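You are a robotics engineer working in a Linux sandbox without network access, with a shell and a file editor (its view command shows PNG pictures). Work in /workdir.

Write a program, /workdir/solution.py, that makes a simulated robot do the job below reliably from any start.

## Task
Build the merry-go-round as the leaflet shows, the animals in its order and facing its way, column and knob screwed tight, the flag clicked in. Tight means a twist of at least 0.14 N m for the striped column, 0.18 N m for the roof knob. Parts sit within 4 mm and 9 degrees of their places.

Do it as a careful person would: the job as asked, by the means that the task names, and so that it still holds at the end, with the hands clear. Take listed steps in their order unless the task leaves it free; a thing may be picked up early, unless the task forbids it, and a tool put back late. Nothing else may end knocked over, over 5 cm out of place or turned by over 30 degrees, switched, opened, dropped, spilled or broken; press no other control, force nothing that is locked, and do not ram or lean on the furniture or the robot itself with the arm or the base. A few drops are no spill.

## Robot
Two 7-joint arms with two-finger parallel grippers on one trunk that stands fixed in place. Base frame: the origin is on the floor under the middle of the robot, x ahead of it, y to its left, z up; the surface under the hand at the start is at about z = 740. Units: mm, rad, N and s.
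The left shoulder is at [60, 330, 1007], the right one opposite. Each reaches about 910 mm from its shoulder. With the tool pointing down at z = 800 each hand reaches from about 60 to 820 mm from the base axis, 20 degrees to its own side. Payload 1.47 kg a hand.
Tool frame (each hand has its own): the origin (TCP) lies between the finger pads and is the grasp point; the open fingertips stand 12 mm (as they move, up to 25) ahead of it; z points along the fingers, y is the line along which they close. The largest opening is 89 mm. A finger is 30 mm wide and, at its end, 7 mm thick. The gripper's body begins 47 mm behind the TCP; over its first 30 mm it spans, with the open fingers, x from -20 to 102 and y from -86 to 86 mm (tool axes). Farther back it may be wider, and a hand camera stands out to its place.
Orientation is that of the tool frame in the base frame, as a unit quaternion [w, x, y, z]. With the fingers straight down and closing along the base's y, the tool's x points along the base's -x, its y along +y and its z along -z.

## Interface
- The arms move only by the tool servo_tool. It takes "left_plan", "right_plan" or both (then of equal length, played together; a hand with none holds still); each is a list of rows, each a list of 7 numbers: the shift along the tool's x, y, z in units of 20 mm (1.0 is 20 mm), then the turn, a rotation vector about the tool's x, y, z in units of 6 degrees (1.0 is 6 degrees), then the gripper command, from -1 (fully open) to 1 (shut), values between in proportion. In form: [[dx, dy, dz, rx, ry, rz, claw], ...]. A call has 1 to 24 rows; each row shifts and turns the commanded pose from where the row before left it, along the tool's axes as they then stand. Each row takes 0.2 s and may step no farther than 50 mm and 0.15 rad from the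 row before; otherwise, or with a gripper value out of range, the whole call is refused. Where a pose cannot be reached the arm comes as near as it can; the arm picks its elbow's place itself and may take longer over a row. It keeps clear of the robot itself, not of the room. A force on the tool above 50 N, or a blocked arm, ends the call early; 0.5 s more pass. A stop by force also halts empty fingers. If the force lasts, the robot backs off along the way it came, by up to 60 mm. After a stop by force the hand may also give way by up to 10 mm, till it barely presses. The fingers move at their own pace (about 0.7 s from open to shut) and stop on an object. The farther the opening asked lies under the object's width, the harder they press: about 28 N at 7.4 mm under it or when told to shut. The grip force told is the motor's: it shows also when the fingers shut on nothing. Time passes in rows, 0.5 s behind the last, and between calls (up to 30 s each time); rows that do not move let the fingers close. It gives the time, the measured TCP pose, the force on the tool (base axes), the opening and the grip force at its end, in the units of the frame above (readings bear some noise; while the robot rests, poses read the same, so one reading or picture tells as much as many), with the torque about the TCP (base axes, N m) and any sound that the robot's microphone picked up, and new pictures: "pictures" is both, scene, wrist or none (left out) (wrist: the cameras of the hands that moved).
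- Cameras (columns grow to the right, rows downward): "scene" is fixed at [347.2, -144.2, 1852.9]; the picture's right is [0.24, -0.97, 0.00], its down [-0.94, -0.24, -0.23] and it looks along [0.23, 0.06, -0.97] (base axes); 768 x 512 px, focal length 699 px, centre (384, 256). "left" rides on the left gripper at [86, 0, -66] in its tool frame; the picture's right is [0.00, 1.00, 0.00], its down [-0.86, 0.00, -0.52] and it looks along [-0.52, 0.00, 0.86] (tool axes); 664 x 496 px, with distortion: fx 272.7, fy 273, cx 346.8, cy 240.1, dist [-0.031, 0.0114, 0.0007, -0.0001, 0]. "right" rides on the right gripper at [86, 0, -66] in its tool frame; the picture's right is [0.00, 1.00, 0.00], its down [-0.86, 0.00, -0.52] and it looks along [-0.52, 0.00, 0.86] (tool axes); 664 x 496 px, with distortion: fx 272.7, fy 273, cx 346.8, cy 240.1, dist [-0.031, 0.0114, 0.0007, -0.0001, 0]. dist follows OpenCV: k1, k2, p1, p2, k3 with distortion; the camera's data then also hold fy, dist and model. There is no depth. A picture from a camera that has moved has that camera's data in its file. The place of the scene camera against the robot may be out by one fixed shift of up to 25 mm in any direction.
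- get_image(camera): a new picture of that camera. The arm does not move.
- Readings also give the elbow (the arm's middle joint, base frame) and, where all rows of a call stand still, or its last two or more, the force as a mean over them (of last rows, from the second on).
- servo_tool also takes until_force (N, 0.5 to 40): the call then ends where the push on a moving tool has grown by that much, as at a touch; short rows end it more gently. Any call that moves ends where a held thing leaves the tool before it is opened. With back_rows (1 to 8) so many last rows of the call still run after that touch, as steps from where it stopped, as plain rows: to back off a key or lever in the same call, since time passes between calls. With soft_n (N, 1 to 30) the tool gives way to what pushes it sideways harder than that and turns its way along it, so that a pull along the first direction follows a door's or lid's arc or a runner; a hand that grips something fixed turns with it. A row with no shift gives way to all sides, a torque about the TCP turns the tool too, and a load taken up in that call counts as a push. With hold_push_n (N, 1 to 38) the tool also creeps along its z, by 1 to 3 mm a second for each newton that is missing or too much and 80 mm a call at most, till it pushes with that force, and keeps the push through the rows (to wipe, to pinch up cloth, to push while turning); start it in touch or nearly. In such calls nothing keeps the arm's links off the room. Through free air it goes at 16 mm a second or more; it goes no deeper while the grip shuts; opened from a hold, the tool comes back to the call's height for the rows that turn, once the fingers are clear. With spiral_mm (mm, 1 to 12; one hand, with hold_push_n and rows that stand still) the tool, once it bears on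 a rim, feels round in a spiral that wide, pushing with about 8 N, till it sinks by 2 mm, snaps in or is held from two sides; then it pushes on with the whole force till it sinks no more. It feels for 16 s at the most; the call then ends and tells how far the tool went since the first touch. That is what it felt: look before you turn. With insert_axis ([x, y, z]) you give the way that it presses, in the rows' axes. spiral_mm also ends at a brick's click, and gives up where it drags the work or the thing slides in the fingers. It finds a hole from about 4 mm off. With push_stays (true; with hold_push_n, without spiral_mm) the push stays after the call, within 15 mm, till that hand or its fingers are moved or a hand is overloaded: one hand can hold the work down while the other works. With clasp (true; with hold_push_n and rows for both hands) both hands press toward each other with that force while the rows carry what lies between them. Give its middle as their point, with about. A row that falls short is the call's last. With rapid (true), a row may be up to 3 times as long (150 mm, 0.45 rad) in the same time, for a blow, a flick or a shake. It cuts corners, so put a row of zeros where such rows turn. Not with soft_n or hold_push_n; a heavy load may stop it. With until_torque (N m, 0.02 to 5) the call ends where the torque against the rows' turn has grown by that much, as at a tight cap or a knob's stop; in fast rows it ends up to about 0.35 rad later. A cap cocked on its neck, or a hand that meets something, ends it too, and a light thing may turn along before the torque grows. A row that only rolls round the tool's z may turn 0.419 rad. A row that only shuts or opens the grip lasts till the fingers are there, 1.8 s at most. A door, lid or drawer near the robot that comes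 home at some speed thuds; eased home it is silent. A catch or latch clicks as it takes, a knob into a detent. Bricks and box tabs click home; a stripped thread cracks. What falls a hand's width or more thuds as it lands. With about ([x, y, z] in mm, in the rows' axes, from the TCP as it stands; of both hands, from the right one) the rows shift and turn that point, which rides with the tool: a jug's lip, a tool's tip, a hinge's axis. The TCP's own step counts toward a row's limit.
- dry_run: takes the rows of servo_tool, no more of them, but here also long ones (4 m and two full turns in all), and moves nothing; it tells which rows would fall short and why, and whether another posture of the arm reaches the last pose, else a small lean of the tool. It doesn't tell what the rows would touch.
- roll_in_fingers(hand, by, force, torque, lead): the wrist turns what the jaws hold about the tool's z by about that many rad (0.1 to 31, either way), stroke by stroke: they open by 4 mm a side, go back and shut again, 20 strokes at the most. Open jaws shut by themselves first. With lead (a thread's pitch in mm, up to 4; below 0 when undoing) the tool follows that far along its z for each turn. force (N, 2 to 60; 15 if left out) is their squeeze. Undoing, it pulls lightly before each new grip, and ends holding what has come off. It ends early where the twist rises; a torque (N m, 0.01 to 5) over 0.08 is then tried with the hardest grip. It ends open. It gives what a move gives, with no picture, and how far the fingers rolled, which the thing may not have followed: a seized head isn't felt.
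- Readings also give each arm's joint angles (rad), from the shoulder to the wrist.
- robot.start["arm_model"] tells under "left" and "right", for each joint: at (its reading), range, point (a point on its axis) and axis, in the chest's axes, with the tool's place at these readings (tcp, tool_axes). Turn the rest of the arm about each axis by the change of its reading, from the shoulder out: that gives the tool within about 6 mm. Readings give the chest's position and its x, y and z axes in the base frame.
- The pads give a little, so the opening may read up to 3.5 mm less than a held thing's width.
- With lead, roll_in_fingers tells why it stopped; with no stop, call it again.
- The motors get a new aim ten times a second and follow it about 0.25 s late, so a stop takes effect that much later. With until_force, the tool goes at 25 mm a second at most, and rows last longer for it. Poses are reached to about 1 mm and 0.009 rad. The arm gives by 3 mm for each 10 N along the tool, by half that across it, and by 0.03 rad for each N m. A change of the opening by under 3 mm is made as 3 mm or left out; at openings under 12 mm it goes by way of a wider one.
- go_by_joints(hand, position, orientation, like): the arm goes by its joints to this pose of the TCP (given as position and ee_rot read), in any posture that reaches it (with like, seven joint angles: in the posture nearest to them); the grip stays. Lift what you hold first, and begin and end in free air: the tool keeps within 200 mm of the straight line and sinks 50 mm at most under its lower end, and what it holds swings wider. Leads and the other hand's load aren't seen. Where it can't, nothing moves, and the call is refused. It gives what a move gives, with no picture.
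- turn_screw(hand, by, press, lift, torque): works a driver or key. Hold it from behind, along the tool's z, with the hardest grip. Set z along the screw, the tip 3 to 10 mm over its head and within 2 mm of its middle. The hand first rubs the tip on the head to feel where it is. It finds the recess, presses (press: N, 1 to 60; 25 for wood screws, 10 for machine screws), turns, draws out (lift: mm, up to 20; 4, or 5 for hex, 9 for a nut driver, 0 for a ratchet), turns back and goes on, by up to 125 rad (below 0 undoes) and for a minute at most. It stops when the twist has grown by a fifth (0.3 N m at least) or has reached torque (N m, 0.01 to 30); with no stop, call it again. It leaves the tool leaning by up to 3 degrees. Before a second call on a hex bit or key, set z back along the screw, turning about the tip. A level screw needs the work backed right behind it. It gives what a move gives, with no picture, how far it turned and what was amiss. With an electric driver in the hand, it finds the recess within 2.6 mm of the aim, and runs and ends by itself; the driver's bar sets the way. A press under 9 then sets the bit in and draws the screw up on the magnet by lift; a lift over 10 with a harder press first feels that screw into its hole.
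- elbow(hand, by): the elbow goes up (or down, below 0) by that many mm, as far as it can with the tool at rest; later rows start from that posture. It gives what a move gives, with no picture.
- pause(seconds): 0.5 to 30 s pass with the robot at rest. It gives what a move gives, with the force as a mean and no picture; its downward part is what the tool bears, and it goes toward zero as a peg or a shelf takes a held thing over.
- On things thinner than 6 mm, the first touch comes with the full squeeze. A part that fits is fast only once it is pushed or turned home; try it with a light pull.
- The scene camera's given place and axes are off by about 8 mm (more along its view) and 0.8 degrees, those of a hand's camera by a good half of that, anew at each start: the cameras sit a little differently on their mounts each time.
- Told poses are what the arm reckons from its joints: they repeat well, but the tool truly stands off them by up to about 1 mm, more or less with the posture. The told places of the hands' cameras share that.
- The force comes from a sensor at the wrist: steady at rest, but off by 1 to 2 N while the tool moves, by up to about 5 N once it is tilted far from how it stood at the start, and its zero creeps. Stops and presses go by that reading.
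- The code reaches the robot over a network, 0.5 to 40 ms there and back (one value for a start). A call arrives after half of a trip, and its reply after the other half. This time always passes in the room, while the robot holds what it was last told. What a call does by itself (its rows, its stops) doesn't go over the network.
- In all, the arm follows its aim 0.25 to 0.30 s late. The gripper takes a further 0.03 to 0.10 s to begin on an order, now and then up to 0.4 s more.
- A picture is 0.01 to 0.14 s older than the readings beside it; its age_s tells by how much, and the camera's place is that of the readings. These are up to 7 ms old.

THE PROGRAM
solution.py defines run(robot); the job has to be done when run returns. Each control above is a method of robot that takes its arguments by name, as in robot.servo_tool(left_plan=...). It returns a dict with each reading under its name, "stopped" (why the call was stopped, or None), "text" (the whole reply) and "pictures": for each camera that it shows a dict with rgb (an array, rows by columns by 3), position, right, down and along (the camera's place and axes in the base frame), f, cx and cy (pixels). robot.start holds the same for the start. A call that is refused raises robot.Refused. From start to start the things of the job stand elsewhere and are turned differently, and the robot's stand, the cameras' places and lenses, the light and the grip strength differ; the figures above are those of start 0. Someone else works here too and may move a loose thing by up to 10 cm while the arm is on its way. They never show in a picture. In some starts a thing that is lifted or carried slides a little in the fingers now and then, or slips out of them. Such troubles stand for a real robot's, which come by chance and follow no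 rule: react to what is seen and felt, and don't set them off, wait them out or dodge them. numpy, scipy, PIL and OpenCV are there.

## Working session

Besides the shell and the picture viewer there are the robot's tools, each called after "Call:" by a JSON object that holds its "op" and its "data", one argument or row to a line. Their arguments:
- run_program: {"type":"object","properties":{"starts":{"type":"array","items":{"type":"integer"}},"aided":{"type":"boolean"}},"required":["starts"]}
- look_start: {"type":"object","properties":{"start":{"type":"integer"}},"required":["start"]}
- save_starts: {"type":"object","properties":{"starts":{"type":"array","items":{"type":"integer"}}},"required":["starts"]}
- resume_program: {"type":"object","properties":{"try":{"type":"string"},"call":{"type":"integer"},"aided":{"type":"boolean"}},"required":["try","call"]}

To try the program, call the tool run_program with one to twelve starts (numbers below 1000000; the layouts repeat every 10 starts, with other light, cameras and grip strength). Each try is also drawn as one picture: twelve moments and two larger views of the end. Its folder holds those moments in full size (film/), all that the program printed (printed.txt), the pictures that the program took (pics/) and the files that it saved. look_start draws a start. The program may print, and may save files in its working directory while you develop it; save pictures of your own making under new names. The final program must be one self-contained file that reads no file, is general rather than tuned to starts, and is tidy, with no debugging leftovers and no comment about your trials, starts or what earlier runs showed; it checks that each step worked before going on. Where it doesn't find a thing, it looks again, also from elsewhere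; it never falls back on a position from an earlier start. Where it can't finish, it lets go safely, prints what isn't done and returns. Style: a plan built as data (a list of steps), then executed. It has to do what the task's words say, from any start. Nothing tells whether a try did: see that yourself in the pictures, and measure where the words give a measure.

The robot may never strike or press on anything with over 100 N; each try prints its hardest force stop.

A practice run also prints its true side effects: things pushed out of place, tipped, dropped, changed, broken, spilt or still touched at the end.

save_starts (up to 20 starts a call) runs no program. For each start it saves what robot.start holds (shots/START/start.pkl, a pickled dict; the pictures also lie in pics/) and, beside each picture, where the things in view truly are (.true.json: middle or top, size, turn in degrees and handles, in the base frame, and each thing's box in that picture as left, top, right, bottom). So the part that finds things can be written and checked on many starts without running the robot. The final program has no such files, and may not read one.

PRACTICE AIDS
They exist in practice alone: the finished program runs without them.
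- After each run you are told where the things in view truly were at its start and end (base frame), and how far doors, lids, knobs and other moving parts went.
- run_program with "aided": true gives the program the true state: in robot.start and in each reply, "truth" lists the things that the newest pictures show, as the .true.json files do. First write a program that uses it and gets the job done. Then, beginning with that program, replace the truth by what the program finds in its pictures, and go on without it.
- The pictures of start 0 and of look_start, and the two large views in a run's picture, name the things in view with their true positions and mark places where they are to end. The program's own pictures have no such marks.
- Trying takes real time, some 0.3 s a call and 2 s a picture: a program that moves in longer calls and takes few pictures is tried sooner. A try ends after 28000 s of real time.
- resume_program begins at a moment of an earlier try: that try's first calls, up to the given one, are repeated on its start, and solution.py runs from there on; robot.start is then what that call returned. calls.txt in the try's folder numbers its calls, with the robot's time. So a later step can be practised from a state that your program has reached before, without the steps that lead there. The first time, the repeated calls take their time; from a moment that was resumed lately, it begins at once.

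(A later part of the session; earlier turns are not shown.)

```bash
cd /workdir && cat dev/10_geometry.py dev/25_shapes.py dev/30_gripper.py dev/40_arm.py
```

```text
"""Builds the toy merry-go-round that the leaflet shows.

Every part is known by its shape and colour.  The hand cameras are calibrated on the parts themselves, each part is
measured again right before it is gripped and while it is held, and each step is checked before the next begins.
Lengths are in mm, poses are 4 x 4 matrices in the robot's base frame.
"""
import functools
import itertools
import math
import re
from dataclasses import dataclass, field, replace
from typing import Callable

import cv2
import numpy as np
from scipy.spatial import cKDTree
from scipy.spatial.transform import Rotation

rad = math.radians
X, Y, Z = np.eye(3)
TABLE_Z = 740.0


# ---------------------------------------------------------------------------------------------------- poses

def unit(v):
    v = np.asarray(v, float)
    return v / np.maximum(np.linalg.norm(v, axis=-1, keepdims=True), 1e-12)


def norm(v):
    return float(np.linalg.norm(v))


def rot(vector):
    return cv2.Rodrigues(np.asarray(vector, float))[0]


def rotvec(matrix):
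    return Rotation.from_matrix(matrix[:3, :3]).as_rotvec()


def pose(position=(0, 0, 0), rotation=np.eye(3)):
    T = np.eye(4)
    T[:3, :3], T[:3, 3] = rotation, position
    return T


def inv(T):
    return pose(-T[:3, :3].T @ T[:3, 3], T[:3, :3].T)


def apply(T, points):
    return np.asarray(points, float) @ T[:3, :3].T + T[:3, 3]


def shifted(T, offset):
    return pose(T[:3, 3] + offset, T[:3, :3])


def turned(T, vector, point):
    """T after a turn by the rotation vector about the point."""
    R = rot(vector)
    return pose(point - R @ point, R) @ T


def backed(T, distance):
    """T drawn back along its own z."""
    return shifted(T, -distance * T[:3, 2])


def apart(A, B):
    """The distance and the angle between two poses."""
    return norm(B[:3, 3] - A[:3, 3]), norm(rotvec(inv(A) @ B))


def blend(A, B, share):
    return pose(A[:3, 3] + share * (B[:3, 3] - A[:3, 3]), A[:3, :3] @ rot(share * rotvec(inv(A) @ B)))


def heading(v):
    return math.atan2(v[1], v[0])


def level(angle):
    return np.array([math.cos(angle), math.sin(angle), 0.0])


def wrap(angle, period=2 * math.pi):
    return (angle + period / 2) % period - period / 2


def turn_between(a, b):
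    """The rotation vector of the shortest turn that brings the direction a to b."""
    axis = np.cross(a, b)
    return (unit(axis) if norm(axis) > 1e-9 else X) * math.atan2(norm(axis), np.dot(a, b))


OUTLINES = {  # side views of the animals: x forward from the square hole, z up from the feet
    'pony': [(-24.7, 0), (-16.4, 0), (-14.2, 15), (13.7, 15), (16.7, 0), (24.8, 0), (24.8, 5), (23.2, 19.6),
             (25.2, 25.6), (24.2, 32.6), (27.2, 43.8), (34.3, 42.2), (36.7, 44.4), (37.1, 47.2), (28.9, 57.6),
             (25.6, 60.2), (21.8, 60.8), (20.4, 65), (18.3, 65), (17.7, 56.5), (10.1, 39), (-14.6, 39), (-23.5, 36),
             (-34.4, 32), (-36.4, 29), (-36, 15.6), (-33.8, 13.4), (-31.1, 15), (-29.7, 24), (-27.9, 25.8),
             (-26.3, 24.4), (-24.5, 17)],
    'elephant': [(-25.2, 0), (-12, 0), (-11.8, 15.8), (12.8, 15.8), (13, 0), (24.2, 0), (24.4, 26.2), (29.4, 30.3),
                 (37, 43.5), (36.2, 58.4), (34, 60.6), (31.4, 59.4), (30.4, 49.5), (28.4, 48.7), (24.4, 51), (20.6, 51),
                 (16.6, 49.7), (11.6, 46.9), (-11.4, 46.9), (-17.6, 46.1), (-22.6, 43.3), (-27, 37.3), (-28.4, 30.5),
                 (-27.6, 25.4), (-25.8, 22.2)],
    'rabbit': [(-27.3, 0), (-15.8, 0), (-12.3, 14.8), (14.7, 14.8), (17.6, 0), (25.8, 0), (25.6, 4.4), (22.4, 20.4),
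               (22.2, 29.4), (29.9, 31.2), (32.7, 33.6), (33.1, 37.4), (30.9, 42), (25, 46.4), (20, 48.2), (17.2, 58.8),
               (13.5, 65.4), (10, 64.4), (10.3, 55.4), (13.1, 46), (9.9, 37.8), (4, 38.4), (-12.9, 42.6), (-20.8, 40.4),
               (-26.3, 36.4), (-31.5, 35.8), (-34, 32.4), (-34, 29), (-31.5, 26.4), (-27.7, 25.6), (-26.5, 20.4)],
    'lion': [(-25.3, 0), (-15.4, 0), (-13.2, 15.6), (13.7, 15.6), (15.9, 0), (25.6, 0), (25, 9.5), (23, 24.3),
             (25.2, 30.8), (32.3, 29.3), (33.7, 32.8), (36.9, 34.8), (37.2, 40.7), (32.3, 45.1), (32.9, 51.6),
             (24.4, 50.6), (22.8, 55.6), (20.8, 56.2), (18.2, 49.9), (11.5, 49.3), (11.5, 42.9), (6.2, 40.9), (6, 37.2),
             (-17.6, 37.2), (-22.7, 36.2), (-27.3, 41.1), (-26.7, 49.5), (-29.7, 52.4), (-33.6, 51.4), (-34.4, 46.1),
             (-33.2, 40.2), (-25.9, 31.6), (-26.5, 25.3), (-24.9, 19.4)],
}

HOLE_RADIUS = 66.0          # of the ring of square holes in the platform
POLE_FOOT = 2.5             # how high over the platform's underside a pole stands
POLE_PITCH = 55.0           # of the poles in their holder
LEAN = rad(29)              # of the leaflet
POLE = (bar([(0, 0), (5, 0), (5, 112.1), (3.5, 113.6), (0, 113.6)])
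        + lathe([(0, 34.2), (7.5, 34.2), (8.8, 37), (8.8, 41), (0, 41)], 24))


def ring_shape(outer, bore):
    return Shape(lathe([(bore, 0), (outer, 0), (outer, 7.3), (bore, 7.3), (bore, 0)]))


def hole(slot):
    """The frame of one of the platform's holes in the platform's own; its x points outward."""
    return pose(level(slot * math.pi / 2) * HOLE_RADIUS, rot(Z * slot * math.pi / 2))


@functools.cache
def platform_shape(taken=()):
    """The platform, with poles in the holes that are taken."""
    corners = [(x * 5.3, y * 5.3, 16) for x, y in ((1, -1), (1, 1), (-1, 1), (-1, -1))]
    rims = [edge for slot in range(4) if slot not in taken for edge in square_rim(apply(hole(slot), corners))]
    poles = [apply(shifted(hole(slot), Z * POLE_FOOT), face) for slot in taken for face in POLE]
    return Shape(lathe([(9.5, 0), (92, 0), (92, 16), (21, 16), (21, 32.1), (9.5, 32.1), (9.5, 0)], 64) + poles, rims)


def animal_shape(outline):
    x, z = np.array([p for p in outline if -15.5 < p[0] < 12.5 and 30 < p[1] < 47.1][::-1]).T
    corners = [(a * 5.25, b * 5.25, np.interp(a * 5.25, x, z)) for a, b in ((1, -1), (1, 1), (-1, 1), (-1, -1))]
    return Shape(slab(outline, 19.7), square_rim(corners))


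def leaflet_shape(width=420, height=297):
    top = (height * math.sin(LEAN), height * math.cos(LEAN))
    shape = Shape(slab([(0, 0), (3, 0), (top[0] + 3, top[1]), top], width))
    shape.cloud = np.array([(share * top[0] + back * (1 - share), y, share * top[1]) for back in (0, 60, 120)
                            for y in np.linspace(-width / 2, width / 2, 45) for share in np.linspace(0, 1, 32)])
    return shape


SHAPES = {
    'base': Shape(lathe([(0, 0), (99.8, 0), (99.8, 19.4), (89.6, 31.5), (0, 31.5)], 64)
                  + lathe([(9, 31.5), (9, 71.3), (6.5, 74.3), (4, 74.3), (4, 85), (3, 86), (0, 86)], 24)),
    'bearing ring': ring_shape(24.1, 9.5),
    'platform': platform_shape(),
    'column': Shape(lathe([(0, 0), (16.1, 0), (16.1, 89.6), (3.7, 89.6), (3.7, 151.6), (2.7, 152.6), (0, 152.6)], 32)),
    'pole': Shape(POLE),
    'roof': Shape(lathe([(4.4, 0), (96, 0), (96, 9.2), (17.9, 30.5), (17.9, 45), (4.4, 45), (4.4, 0)], 60)),
    'crown ring': ring_shape(21, 4.5),
    'knob': Shape(lathe([(0, 0), (14.7, 0), (14.7, 19.7), (10.8, 24.8), (3.1, 24.8), (3.1, 18), (0, 18)], 36)),
    'flag': Shape(lathe([(0, 0), (3, 0), (3, 11.3), (8, 11.3), (8, 26.3), (2.5, 26.3), (2.5, 61), (0, 61)], 24)
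                  + slab([(2.5, 41.5), (32.5, 50.25), (2.5, 59)], 1.5)),
    'holder': Shape(slab([(-135, 0), (135, 0), (135, 22), (-135, 22)], 50)),
    'leaflet': leaflet_shape(),
    **{name: animal_shape(outline) for name, outline in OUTLINES.items()},
}


# ---------------------------------------------------------------------------------------------------- the gripper

FULL_GAP = 88.9


def fingertip(gap):
    """How far the fingertips stand ahead of the TCP: they swing on links of 55 mm."""
    return math.sqrt(55.0 ** 2 - (gap / 2 - 8.9) ** 2) - 30.2


def hand_boxes(gap):
    """Boxes (lowest and highest corner, tool frame) round the hand; the first two are the finger pads."""
    y, tip = gap / 2, fingertip(gap)
    finger = [(15.5, y, y + 7, tip - 40, tip), (9, y + 4, y + 13, tip - 40, tip - 5),
              (14, y, y + 17, tip - 58, tip - 37), (12, y + 10, y + 34, tip - 68, tip - 46),
              (8, 20, 52 + 0.39 * gap, -100, tip - 56), (14, min(y + 3, 14), y + 10, -70, tip - 56)]
    boxes = [((-x, min(s * y0, s * y1), z0), (x, max(s * y0, s * y1), z1))
             for x, y0, y1, z0, z1 in finger for s in (1, -1)]
    return np.array(boxes + [((-21, -47, -80), (28, 47, -47)), ((-34, -54, -160), (38, 54, -74)),
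                             ((-58, -22, -130), (-30, 22, -84)), ((68, -16, -96), (104, 16, -54)),
                             ((30, -8, -160), (100, 8, -84)), ((-48, -48, -300), (48, 48, -150))], float)


def lowest(T, gap):
    """The height of the lowest corner of each of the hand's boxes."""
    boxes = hand_boxes(gap)
    return T[2, 3] + np.minimum(boxes[:, 0] * T[2, :3], boxes[:, 1] * T[2, :3]).sum(1)


def box_corners(box):
    return np.array(list(itertools.product(*box.T)))


def box_distances(boxes, points):
    """Distance of each point from each box, below 0 inside."""
    outside = np.abs(points[:, None] - boxes.mean(1)) - (boxes[:, 1] - boxes[:, 0]) / 2
    return np.linalg.norm(np.maximum(outside, 0), axis=2) + np.minimum(outside.max(2), 0)


# ---------------------------------------------------------------------------------------------------- the arms

class Trouble(Exception):
    """A step did not work out; it may be tried again."""


class Dropped(Trouble):
    """A part has left the fingers."""


class Moved(Trouble):
    """A thing is no longer where it was."""


def hand_rotation(facing, tilt=0.0, toward=0.0):
    """The hand pointing down with its camera on the side `facing`, then tilted to point along the heading `toward`."""
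    return rot(np.cross(level(toward), Z) * tilt) @ np.c_[level(facing), np.cross(level(facing), Z), -Z]


class Kinematics:
    """One arm's geometry, used to tell which poses it takes with ease and to sweep it from one to the next."""

    LOW = np.array([-2.9, -1.7, -1.5, 0.68, -2.2, -1.5, -2.85])
    HIGH = np.array([2.9, 1.7, 1.5, 2.9, 2.2, 2.7, 2.85])

    def __init__(self, start, side):
        model, chest = start['arm_model'][side], pose(start['chest position'], np.transpose(start['chest axes']))
        self.at = np.array(model['at'])
        self.points, self.axes = apply(chest, model['point']), unit(np.array(model['axis']) @ chest[:3, :3].T)
        self.tool = chest @ pose(model['tcp'], Rotation.from_matrix(np.transpose(model['tool_axes'])).as_matrix())
        self.shoulder = self.points[0]

    def forward(self, q):
        """Tool poses, and the joints' places and axes, for rows of joint angles."""
        T, points, axes = np.tile(np.eye(4), (len(q), 1, 1)), [], []
        for k in range(7):
            axes.append(T[:, :3, :3] @ self.axes[k])
            points.append(T[:, :3, :3] @ self.points[k] + T[:, :3, 3])
            T[:, :3, :3] = T[:, :3, :3] @ Rotation.from_rotvec(np.outer(q[:, k] - self.at[k], self.axes[k])).as_matrix()
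            T[:, :3, 3] = points[-1] - T[:, :3, :3] @ self.points[k]
        return T @ self.tool, np.stack(points, 1), np.stack(axes, 1)

    def solve(self, poses):
        """Joint angles with the elbow up for each pose, and the strain they mean (inf where it is out of reach)."""
        poses = np.array(poses)
        wrist = poses[:, :3, 3] - 247 * poses[:, :3, 2] - self.shoulder
        q = np.tile([0, 0.2, 0, 1.4, 0, 0.8, 0], (len(poses), 1))
        q[:, 0] = np.arctan2(wrist[:, 1], wrist[:, 0]) * np.sign(self.axes[0, 2])
        pull = 1e-4 * np.array([0, 0, 3, 0, 1, 0, 0])
        for damping in np.geomspace(0.1, 2e-4, 22):
            T, points, axes = self.forward(q)
            turn = Rotation.from_matrix(poses[:, :3, :3] @ T[:, :3, :3].transpose(0, 2, 1)).as_rotvec()
            error = np.c_[(poses[:, :3, 3] - T[:, :3, 3]) / 200, turn]
            J = np.concatenate([np.cross(axes, T[:, None, :3, 3] - points) / 200, axes], 2)
            step = np.linalg.solve(J @ J.transpose(0, 2, 1) + np.diag(pull + damping),
                                   J @ error[..., None] - (pull * q)[..., None])[..., 0]
            q += step / np.maximum(1, np.abs(step).max(1, keepdims=True) / 0.6)
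            q[:, :6], q[:, 6] = np.clip(q[:, :6], self.LOW[:6], self.HIGH[:6]), wrap(q[:, 6])
        strain = ((q[:, 6] / 2.6) ** 4 + (q[:, 4] / 1.6) ** 4 + q[:, 2] ** 2 + ((q[:, 3] - 1.8) / 1.1) ** 6
                  + (np.maximum(-q[:, 5] - 0.9, 0) / 0.6) ** 2)
        reached = (np.linalg.norm(error, axis=1) < 0.004) & (np.abs(q[:, 6]) < self.HIGH[6])
        return q, np.where(reached, strain, np.inf)

    def sweep(self, A, B, qa, qb):
        """Poses from A to B along which the joints turn evenly."""
        shares = np.linspace(0, 1, 3 + int(np.abs(qb - qa).max() / 0.11))
        poses = self.forward(qa + np.outer(shares, qb - qa))[0]
        first, last = inv(poses[0]) @ A, inv(poses[-1]) @ B
        return [T @ blend(first, last, share) for T, share in zip(poses[1:], shares[1:])]


def line(A, B, step=40.0):
    """Poses in a straight line from A (left out) to B."""
    count = max(1, math.ceil(norm(B[:3, 3] - A[:3, 3]) / step), math.ceil(norm(rotvec(inv(A) @ B)) / 0.14))
    return [blend(A, B, (k + 1) / count) for k in range(count)]


class Arm:
    """One arm with its hand: the latest readings, and the calls that move it."""

    def __init__(self, robot, side):
        self.robot, self.side, self.reply = robot, side, robot.start
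        self.outward = 1 if side == 'left' else -1
        self.joints = Kinematics(robot.start, side)
        self.home = pose((380, 400 * self.outward, 1100), hand_rotation(-self.outward, rad(55), -self.outward))
        self.aim = self.tool                # the commanded pose, from which rows count
        self.opening = self.gap             # the commanded gap
        self.mount = np.eye(4)              # how the camera sits off its told place
        self.gain = None                    # the camera's colour balance
        self.load = self.grip = None        # the part in the hand, how it was taken ...
        self.hold = self.taken_from = None  # ... its pose in the tool frame, and the one it had on the table
        self.sounds = []                    # what has been heard since it was taken

    def read(self, name):
        return np.array(self.reply[f'{self.side}_{name}'], float)

    @property
    def tool(self):
        return pose(self.read('position'), Rotation.from_quat(np.roll(self.read('ee_rot'), -1)).as_matrix())

    @property
    def gap(self):
        return float(self.read('finger_gap'))

    def rows(self, poses):
        claw = float(np.clip(1 - 2 * self.opening / FULL_GAP, -1, 1))
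        steps = [inv(A) @ B for A, B in zip([self.aim] + poses, poses)]
        return [[*(step[:3, 3] / 20).tolist(), *(rotvec(step) / rad(6)).tolist(), claw] for step in steps]

    def can_follow(self, poses):
        poses = poses[::-math.ceil(len(poses) / 24)][::-1]
        try:
            return 'fall short' not in self.robot.dry_run(**{f'{self.side}_plan': self.rows(poses)})['text']
        except self.robot.Refused:
            return False

    def note(self, reply):
        self.reply = reply
        self.aim = self.tool
        self.sounds += re.findall(r'heard: (.*)', reply['text'])
        if self.load:
            self.load.pose = self.tool @ self.hold
            if self.gap < self.grip.width - 4.5:
                part, self.load = self.load, None
                part.lose(fallen=True)
                raise Dropped(f'the {part.name} slipped out of the fingers')

    def servo(self, poses, **options):
        self.note(self.robot.servo_tool(**{f'{self.side}_plan': self.rows(poses)}, **options))
        arrived = not self.reply['stopped'] and apart(self.tool, poses[-1])[0] < 8
        if arrived and 'hold_push_n' not in options:
            self.aim = poses[-1]
        return arrived

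    def follow(self, poses, **options):
        """Goes through the poses; tells whether it got to the last."""
        poses = [T for A, B in zip([self.aim] + poses, poses) for T in line(A, B, 48)]
        return all(self.servo(poses[k:k + 24], **options) for k in range(0, len(poses), 24))

    def go(self, poses, **options):
        """Goes through poses in free air."""
        if not self.follow(poses + poses[-1:], **options):
            raise Trouble(f'the {self.side} hand was stopped on its way')

    def correct(self, goal):
        """Makes up for what the tool is off a pose that it has just been sent to."""
        self.servo([goal @ inv(self.tool) @ self.aim] * 2)

    def shift(self, offset, step=40.0, **options):
        return self.follow(line(self.aim, shifted(self.aim, offset), step), **options)

    def set_gap(self, gap):
        self.opening = gap
        self.servo([self.aim])

    def do(self, control, **arguments):
        """One of the robot's own routines for this hand."""
        try:
            self.note(getattr(self.robot, control)(hand=self.side, **arguments))
        except self.robot.Refused as refusal:
            raise Trouble(f'the {self.side} arm cannot do that: {refusal}') from None
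        return self.reply['text']

    def raise_elbow(self):
        """The elbow tends to sink as the tool travels, which would in the end leave the arm in a cramped posture."""
        for _ in range(2):
            off = norm(self.read('elbow') - self.joints.forward(self.joints.solve([self.aim])[0])[1][0, 3])
            if off > 45:
                self.do('elbow', by=min(2 * off, 250))

    def swing(self, goal):
        """Goes by the joints, into the easiest posture for the goal."""
        self.do('go_by_joints', position=goal[:3, 3].tolist(), like=self.joints.solve([goal])[0][0].tolist(),
                orientation=np.roll(Rotation.from_matrix(goal[:3, :3]).as_quat(), 1).tolist())

    def look(self):
        return View(self, self.robot.get_image(camera=self.side)['pictures'][self.side])
```

```bash
cd /workdir && cat dev/45_parts.py dev/65_space.py dev/75_choose.py dev/90_plan.py
```

```text
# ---------------------------------------------------------------------------------------------------- parts

ROUND, SQUARE, ONE_WAY = 0.0, math.pi / 2, 2 * math.pi


@dataclass(eq=False)
class Grip:
    """A way to take a part, in the part's own frame."""
    name: tuple
    tool: np.ndarray            # the hand's pose once the fingers have shut
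    pick: np.ndarray            # its pose before: shutting may swivel the part square to the pads
    point: np.ndarray           # the middle between the pads
    width: float
    opening: float
    spare: float                # how much higher the part may be taken
    cost: float
    final: bool                 # good for fitting the part, not only for moving it

    def over_table(self, T):
        """This grip on a part at the pose T, raised till the fingers clear the table; None if too little is left."""
        short = max(0.0, TABLE_Z + 1.4 - min(lowest(T @ self.tool, self.width).min(), lowest(T @ self.pick, self.width).min(),
                                             lowest(T @ self.pick, self.opening).min()))
        lift = T[2, :3] * short
        return None if short > self.spare else replace(self, tool=shifted(self.tool, lift), pick=shifted(self.pick, lift),
                                                       cost=self.cost + short / max(self.spare, 1))


def grips(point, width, bite, turns, tilts, best=0, spare=0, skews=((0, 0),), corner=False, final=range(-180, 180)):
    """Grips across a point that lies `bite` behind the fingertips, or at their lower corner; angles are in degrees.

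    The camera's side is turned about the part's z by each of the turns, and the hand is tilted that way by each of the
    tilts.  Skews (yaw, roll) are what the hand may be out of square by as it shuts.
    """
    found, point = [], np.array(point, float)
    for turn, tilt, (yaw, roll) in itertools.product(turns, tilts, skews):
        R = hand_rotation(rad(turn), rad(tilt), rad(turn))
        aside, lean = (-11 * np.sign(tilt), rad(abs(tilt))) if corner else (0, 0)
        tool = pose(point - R @ (aside, 0, fingertip(width) - (bite - 4.5 * math.sin(lean)) / math.cos(lean)), R)
        pick = turned(tool, Z * rad(yaw) + level(rad(turn)) * rad(roll), point)
        skew = abs(yaw) + abs(roll)
        found.append(Grip((width, turn, tilt, yaw, roll), tool, pick, point, width, width + 14 + 0.6 * skew, spare,
                          min(((tilt - best) / 25) ** 2, 3) + skew / 15, tilt in final))
    return found


@dataclass
class Kind:
    colours: tuple              # the first one marks it out
    period: float               # the turn about its z after which it looks the same
    rests: list                 # its own directions that point up as it is laid out ...
    falls: list = ()            # ... and those that may after a fall
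    grips: list = ()
    lift: float = 0.0           # how high it stands over the table as it is laid out
    core: float = 0.0           # the radius of its shaft, which is not of its colours


ALL_ROUND, FOUR_SIDES = range(0, 360, 20), range(0, 360, 90)


def animal_kind(name, colour):
    """An animal is fitted with the fingers on its flanks; one that lies on its side is stood up by its chest and tail."""
    skews = list(itertools.product((0, 22, -22), (0, 14, -14)))
    body = [x for x, z in OUTLINES[name] if z < 39]
    middle, length = (min(body) + max(body)) / 2, round(np.ptp(body))
    return Kind((colour,), ONE_WAY, [Z], [Y, -Y], grips((0, 0, 30), 20, 7, (0, 180), (-25, 0, 18, 36), 36, 3, skews)
                + grips((middle, 0, 15.5), length, 0, (90, 270), (57,), spare=0.6, final=())
                + grips((middle, 0, 22), length, 6, (90, 270), (90, -90), final=()))


def upright_grips(height, width, bite, tilts=(0, 12, 24, -14), **options):
    return grips((0, 0, height), width, bite, ALL_ROUND, tilts, spare=1, corner=True, **options)


KINDS = {
    'base': Kind(('blue',), ROUND, [Z], core=9.5),
    'bearing ring': Kind(('white',), ROUND, [Z], [], upright_grips(5, 48, 3.2)),
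    'platform': Kind(('yellow',), SQUARE, [Z], [], upright_grips(26, 42, 7.5)),
    'column': Kind(('teal', 'white', 'green'), ROUND, [X], [Z],
                   grips((0, 0, 60), 32, 8, range(0, 360, 10), (60, 75, 90, 105, 120, -60, -90, -120), 84, 5), core=4.2),
    'pole': Kind(('yellow',), SQUARE, [Z], [unit((1, 0, -0.05))],
                 grips((0, 0, 99), 10, 12, FOUR_SIDES, (-25, -12, 0, 12, 25, 40, 55, 70, 90), -5)
                 + grips((0, 0, 96), 10, 3, FOUR_SIDES, (60, 75, 91), spare=7.5), lift=8),
    'pony': animal_kind('pony', 'white'),
    'elephant': animal_kind('elephant', 'blue'),
    'rabbit': animal_kind('rabbit', 'pink'),
    'lion': animal_kind('lion', 'orange'),
    'roof': Kind(('red', 'white'), ROUND, [Z], [], upright_grips(41, 36, 7)),
    'crown ring': Kind(('green',), ROUND, [Z], [], upright_grips(5, 42, 3.2)),
    'knob': Kind(('yellow',), ROUND, [Z], [X], upright_grips(12, 29, 8, (0, 15, 30, -15), final=(0,))
                 + grips((0, 0, 17.5), 29, 4, (180,), (57,), final=()) + grips((0, 0, 10.5), 29, 0, (0,), (-33,), final=())
                 + grips((0, 0, 10), 29, 6, (0, 180), (90, -90), final=())),
    'flag': Kind(('purple',), ONE_WAY, [unit((-0.21, 1, 0)), unit((-0.21, -1, 0))], [],
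                 grips((0, 0, 27), 16, 5, (66, 78, 90, 270, 282, 294), (78, 90, 102, -78, -90, -102), 90, 3), core=3.2),
    'holder': Kind(('wood',), math.pi, [Z]),
    'leaflet': Kind(('white',), ONE_WAY, [Z]),
}


class Part:
    """A thing on the table: what it is, and where it was last seen."""

    def __init__(self, name, shape=None):
        self.name, self.shape, self.kind = name, shape or SHAPES[name], KINDS[name]
        self.plain = np.hypot(*self.shape.points[:, :2].T) < self.kind.core
        coloured = self.shape.points[~self.plain]
        self.heart, self.extents = (coloured.min(0) + coloured.max(0)) / 2, np.sort(np.ptp(coloured, axis=0))
        self.broad = self.shape.radius > 90     # in a hand, it blocks the view of that hand's camera
        self.pose = None
        self.lost_at = None     # the spot of the table over which it was last known to be
        self.fallen = False     # it may lie in another way than it was laid out
        self.built = False      # it is in its place in the toy
        self.slot = None        # for a pole or an animal, the platform's hole that it took; they count anticlockwise
        self.turns = 0.0        # how often it has been turned on its thread

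    @property
    def middle(self):
        return apply(self.pose, self.heart)

    def lose(self, fallen=False):
        self.lost_at, self.fallen = np.r_[self.middle[:2], TABLE_Z], self.fallen or fallen
        self.pose, self.built, self.slot, self.turns = None, False, None, 0.0

    def resting(self, up):
        """A pose in which it rests on the table with its own direction `up` pointing up."""
        R = rot(turn_between(up, Z))
        return pose((0, 0, TABLE_Z - (self.shape.corners @ R[2]).min() + (self.kind.lift if up[2] > 0.99 else 0)), R)

    def moved(self, T, point, yaw=0.0):
        """The pose T, turned about the vertical and slid along the table till the part's middle is over the point."""
        heart = apply(T, self.heart)
        return shifted(turned(T, Z * yaw, heart), np.r_[point[:2] - heart[:2], 0])

    def yaws(self, T):
        """The turns about the vertical by which it would look different from what it does at the pose T."""
        period = self.kind.period if abs(T[2, 2]) > 0.98 else ONE_WAY
        count = {ROUND: 1, SQUARE: 13}.get(period, 24)
        return wrap(np.arange(count) * period / count, period or 1)


# ---------------------------------------------------------------------------------------------------- keeping clear

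AMPLE = 30.0                # more room than this makes no difference
TIGHT = 4.5                 # less room than this will not do; the fingertips, best known, count 4 mm more than they have
ALLOWANCE = np.where(np.arange(len(hand_boxes(0))) < 4, 4.0, 0.0)


def crowding(room):
    """The cost of having only so much room."""
    return math.inf if room < TIGHT else 8 / room - 8 / AMPLE


class Space:
    """The things that a hand, its arm and its load have to keep clear of."""

    def __init__(self, clouds):
        self.points = np.vstack(clouds)
        self.tree = cKDTree(self.points)

    def hand_room(self, T, gap):
        if (lowest(T, gap) + ALLOWANCE).min() < TABLE_Z + TIGHT + 0.5:
            return 0.0
        boxes, points = hand_boxes(gap), apply(inv(T), self.points)
        points = points[((points > boxes[:, 0].min(0) - AMPLE) & (points < boxes[:, 1].max(0) + AMPLE)).all(1)]
        return min(AMPLE, (box_distances(boxes, points) + ALLOWANCE).min(initial=AMPLE))

    def part_room(self, part, T):
        return min(AMPLE, self.tree.query(apply(T, part.shape.cloud), distance_upper_bound=AMPLE)[0].min())

    def arm_room(self, arm, q):
        """For the forearm and the wrist, taken as a chain of balls."""
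        elbow, wrist, flange = arm.joints.forward(np.array(q))[1][:, [3, 5, 6]].transpose(1, 0, 2)
        balls = np.vstack([wrist + share * (end - wrist) for end in (elbow, flange) for share in (0, 0.25, 0.5, 0.75)])
        return min(AMPLE, self.tree.query(balls, distance_upper_bound=100)[0].min() - 60, balls[:, 2].min() - TABLE_Z - 60)

    def room(self, arm, poses, q=None):
        """The least room that the arm, as it is now and with what it holds, has at these poses."""
        rooms = [self.arm_room(arm, arm.joints.solve(poses)[0] if q is None else q)]
        for T in poses:
            rooms += [self.hand_room(T, gap) for gap in {round(arm.gap), round(arm.gap if arm.load else arm.opening)}]
            if arm.load:
                rooms += [self.part_room(arm.load, T @ arm.hold) + 4, underside(arm, T) - TABLE_Z + 4]
        return min(rooms)


def underside(arm, T):
    """The height of the lowest point of the hand and its load."""
    load = apply(T @ arm.hold, arm.load.shape.corners)[:, 2].min() if arm.load else math.inf
    return min(lowest(T, arm.gap).min(), load)


def ways_up(arm, T, floor, space):
    """Poses with the hand and its load above the floor that have a free straight way to the pose T."""
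    need, inward = min(15, space.room(arm, [T]) - 1.5), level(heading(arm.joints.shoulder - T[:3, 3]))
    for pull in (0, 60, -60, 130, -130, 220):
        via = shifted(T, Z * max(0, floor - underside(arm, T)) + pull * inward)
        if arm.joints.solve([via])[1][0] < 6 and space.room(arm, line(T, via, 15)) > need:
            yield via


def routes(arm, goal, space):
    """Ways to the goal with room to spare, as lists of legs: straight if it is near, else up and across, then down."""
    start, roll = arm.aim, arm.read('joint angles')[6]
    distance, angle = apart(start, goal)
    need = min(15, space.room(arm, [start, goal]) - 1.5)
    if distance < 200 and angle < 0.5 and space.room(arm, line(start, goal, 12)) > need:
        yield [line(start, goal)]
    A = B = None
    for floor in (885, 950, 1010, 1070, 840):
        A, B = next(ways_up(arm, start, floor, space), A), next(ways_up(arm, goal, floor, space), B)
        if A is None or B is None:
            continue
        qa, qb = arm.joints.solve([A, B])[0]
        qa[6] = roll + wrap(qa[6] - roll)
        across = arm.joints.sweep(A, B, qa, qb)
        if (space.room(arm, across, np.linspace(qa, qb, len(across))) > min(20, space.room(arm, [A, B]) - 1.5)
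                and min(underside(arm, T) for T in across) > min(865, floor - 10)):
            yield [line(start, A) + [A] + across] + [line(B, goal)] * (apart(B, goal)[0] > 1)
# ---------------------------------------------------------------------------------------------------- choosing a grip

HOVER = 85.0                # how far back from its grip the hand stops to look
RELEASE = 8.0               # by how much the fingers open to let go
CLEAR = 24.0                # how high over its entry a part is lined up


@dataclass
class Site:
    """Where a part is to be put: its pose in the frame of the part that takes it, or on the table if there is none."""
    host: Part
    seat: np.ndarray
    travel: float = 0.0
    slot: int = None
    spin: int = 0               # the quarter turns of the platform that bring the right hole or pole here

    @property
    def pose(self):
        return self.seat if self.host is None else self.host.pose @ self.seat

    def height(self, part):
        return part.pose[2, 3] - self.pose[2, 3]


@dataclass
class Choice:
    cost: float = math.inf
    arm: Arm = None
    part: Part = None
    grip: Grip = None
    site: Site = None


class Ways:
    """Short straight moves of an open hand, each from a first to a last pose, and what they cost an arm."""

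    def __init__(self, arm, space, moves):
        self.arm, self.space, self.moves = arm, space, moves
        q, strain = arm.joints.solve([T for first, last, _ in moves for T in (first, last)] or [arm.home])
        self.q, self.costs = q[1::2], {}
        self.strains = np.maximum(strain[:-1:2], strain[1::2]) + np.where(np.abs(q[:-1:2] - q[1::2])[:, 6] > 2, np.inf, 0)

    def cost(self, k):
        if k not in self.costs:
            first, last, gap = self.moves[k]
            poses = [last, backed(last, 20), backed(last, 45), *(blend(last, first, share) for share in (0.3, 0.6, 1))]
            room = self.space.arm_room(self.arm, self.q[k:k + 1])
            for T in poses:
                room = min(room, self.space.hand_room(T, gap)) if room >= TIGHT else room
            self.costs[k] = self.strains[k] + crowding(room)
        return self.costs[k]


def grips_on(parts, final):
    """The pairs of a part and a grip that the table leaves room for."""
    takes = [(part, grip.over_table(part.pose)) for part in parts for grip in part.kind.grips if grip.final or not final]
    return [(part, grip) for part, grip in takes if grip]


def choose(arms, space, takes, sites, failures):
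    """The arm, the part, the grip and the site that go together with the least strain and the most room."""
    best = Choice()
    for arm in arms:
        picks = Ways(arm, space, [(backed(part.pose @ grip.pick, HOVER), part.pose @ grip.pick, grip.opening)
                                  for part, grip in takes])
        usable = list(dict.fromkeys(grip for k, (_, grip) in enumerate(takes) if picks.strains[k] < math.inf))
        places = Ways(arm, space, [(shifted(site.pose @ grip.tool, Z * (site.travel + CLEAR)), site.pose @ grip.tool,
                                    grip.width + RELEASE) for grip in usable for site in sites])
        options = []
        for k, (part, grip) in enumerate(takes):
            if picks.strains[k] < math.inf:
                extra = grip.cost + 3 * failures.count((arm, grip.name)) + max(0, -arm.outward * part.middle[1] - 60) / 100
                first = usable.index(grip) * len(sites)
                options += [(extra + 2 * abs(site.spin) ** 0.5, k, first + n, site) for n, site in enumerate(sites)]
        for extra, k, n, site in sorted(options, key=lambda o: o[0] + picks.strains[o[1]] + places.strains[o[2]]):
            if extra + picks.strains[k] + places.strains[n] >= best.cost - 0.1:
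                break
            if extra + picks.cost(k) < best.cost and extra + picks.cost(k) + places.cost(n) < best.cost:
                best = Choice(extra + picks.cost(k) + places.cost(n), arm, *takes[k], site)
    return best




# ---------------------------------------------------------------------------------------------------- the plan

@dataclass
class Step:
    part: str
    host: str                   # the part that takes it
    seat: float                 # how high over the host's foot its own ends up
    travel: float               # how far it slides from where it enters ...
    thread: float = 0.0         # ... and how far it is then screwed
    torque: float = 0.0         # N m; the least that counts as tight
    play: float = 1.5           # how far off it may be and still go in
    ahead: int = 0              # for an animal, how many poles it rides ahead of the pony
    finish: Callable = Builder.release


RIDERS = ('pony', 'elephant', 'rabbit', 'lion')     # the leaflet's order; they all face anticlockwise, seen from above

PLAN = [
    Step('bearing ring', 'base', seat=32, travel=43, play=3),
    Step('platform', 'base', seat=40, travel=35, play=3),
    Step('column', 'base', seat=75, travel=6.5, thread=5, torque=0.14, finish=Builder.screw_column),
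    *(Step('pole', 'platform', seat=POLE_FOOT, travel=13.5) for _ in range(4)),
    *(Step(animal, 'pole', seat=26.5, travel=71, play=1, ahead=ahead) for ahead, animal in enumerate(RIDERS)),
    Step('roof', 'column', seat=90, travel=63),
    Step('crown ring', 'column', seat=136, travel=17),
    Step('knob', 'column', seat=144, travel=2, thread=7, torque=0.18, play=1, finish=Builder.screw_knob),
    Step('flag', 'knob', seat=15, travel=11, play=2, finish=Builder.click_in),
]


def run(robot):
    builder, to_do = Builder(robot), list(PLAN)
    try:
        builder.survey()
        while to_do and builder.carry_out(to_do[0]):
            to_do.pop(0)
    except (Trouble, robot.Refused) as trouble:
        print(trouble)
    builder.stand_clear()
    print('not done: ' + ', '.join(step.part for step in to_do) if to_do else 'the merry-go-round is built')
```

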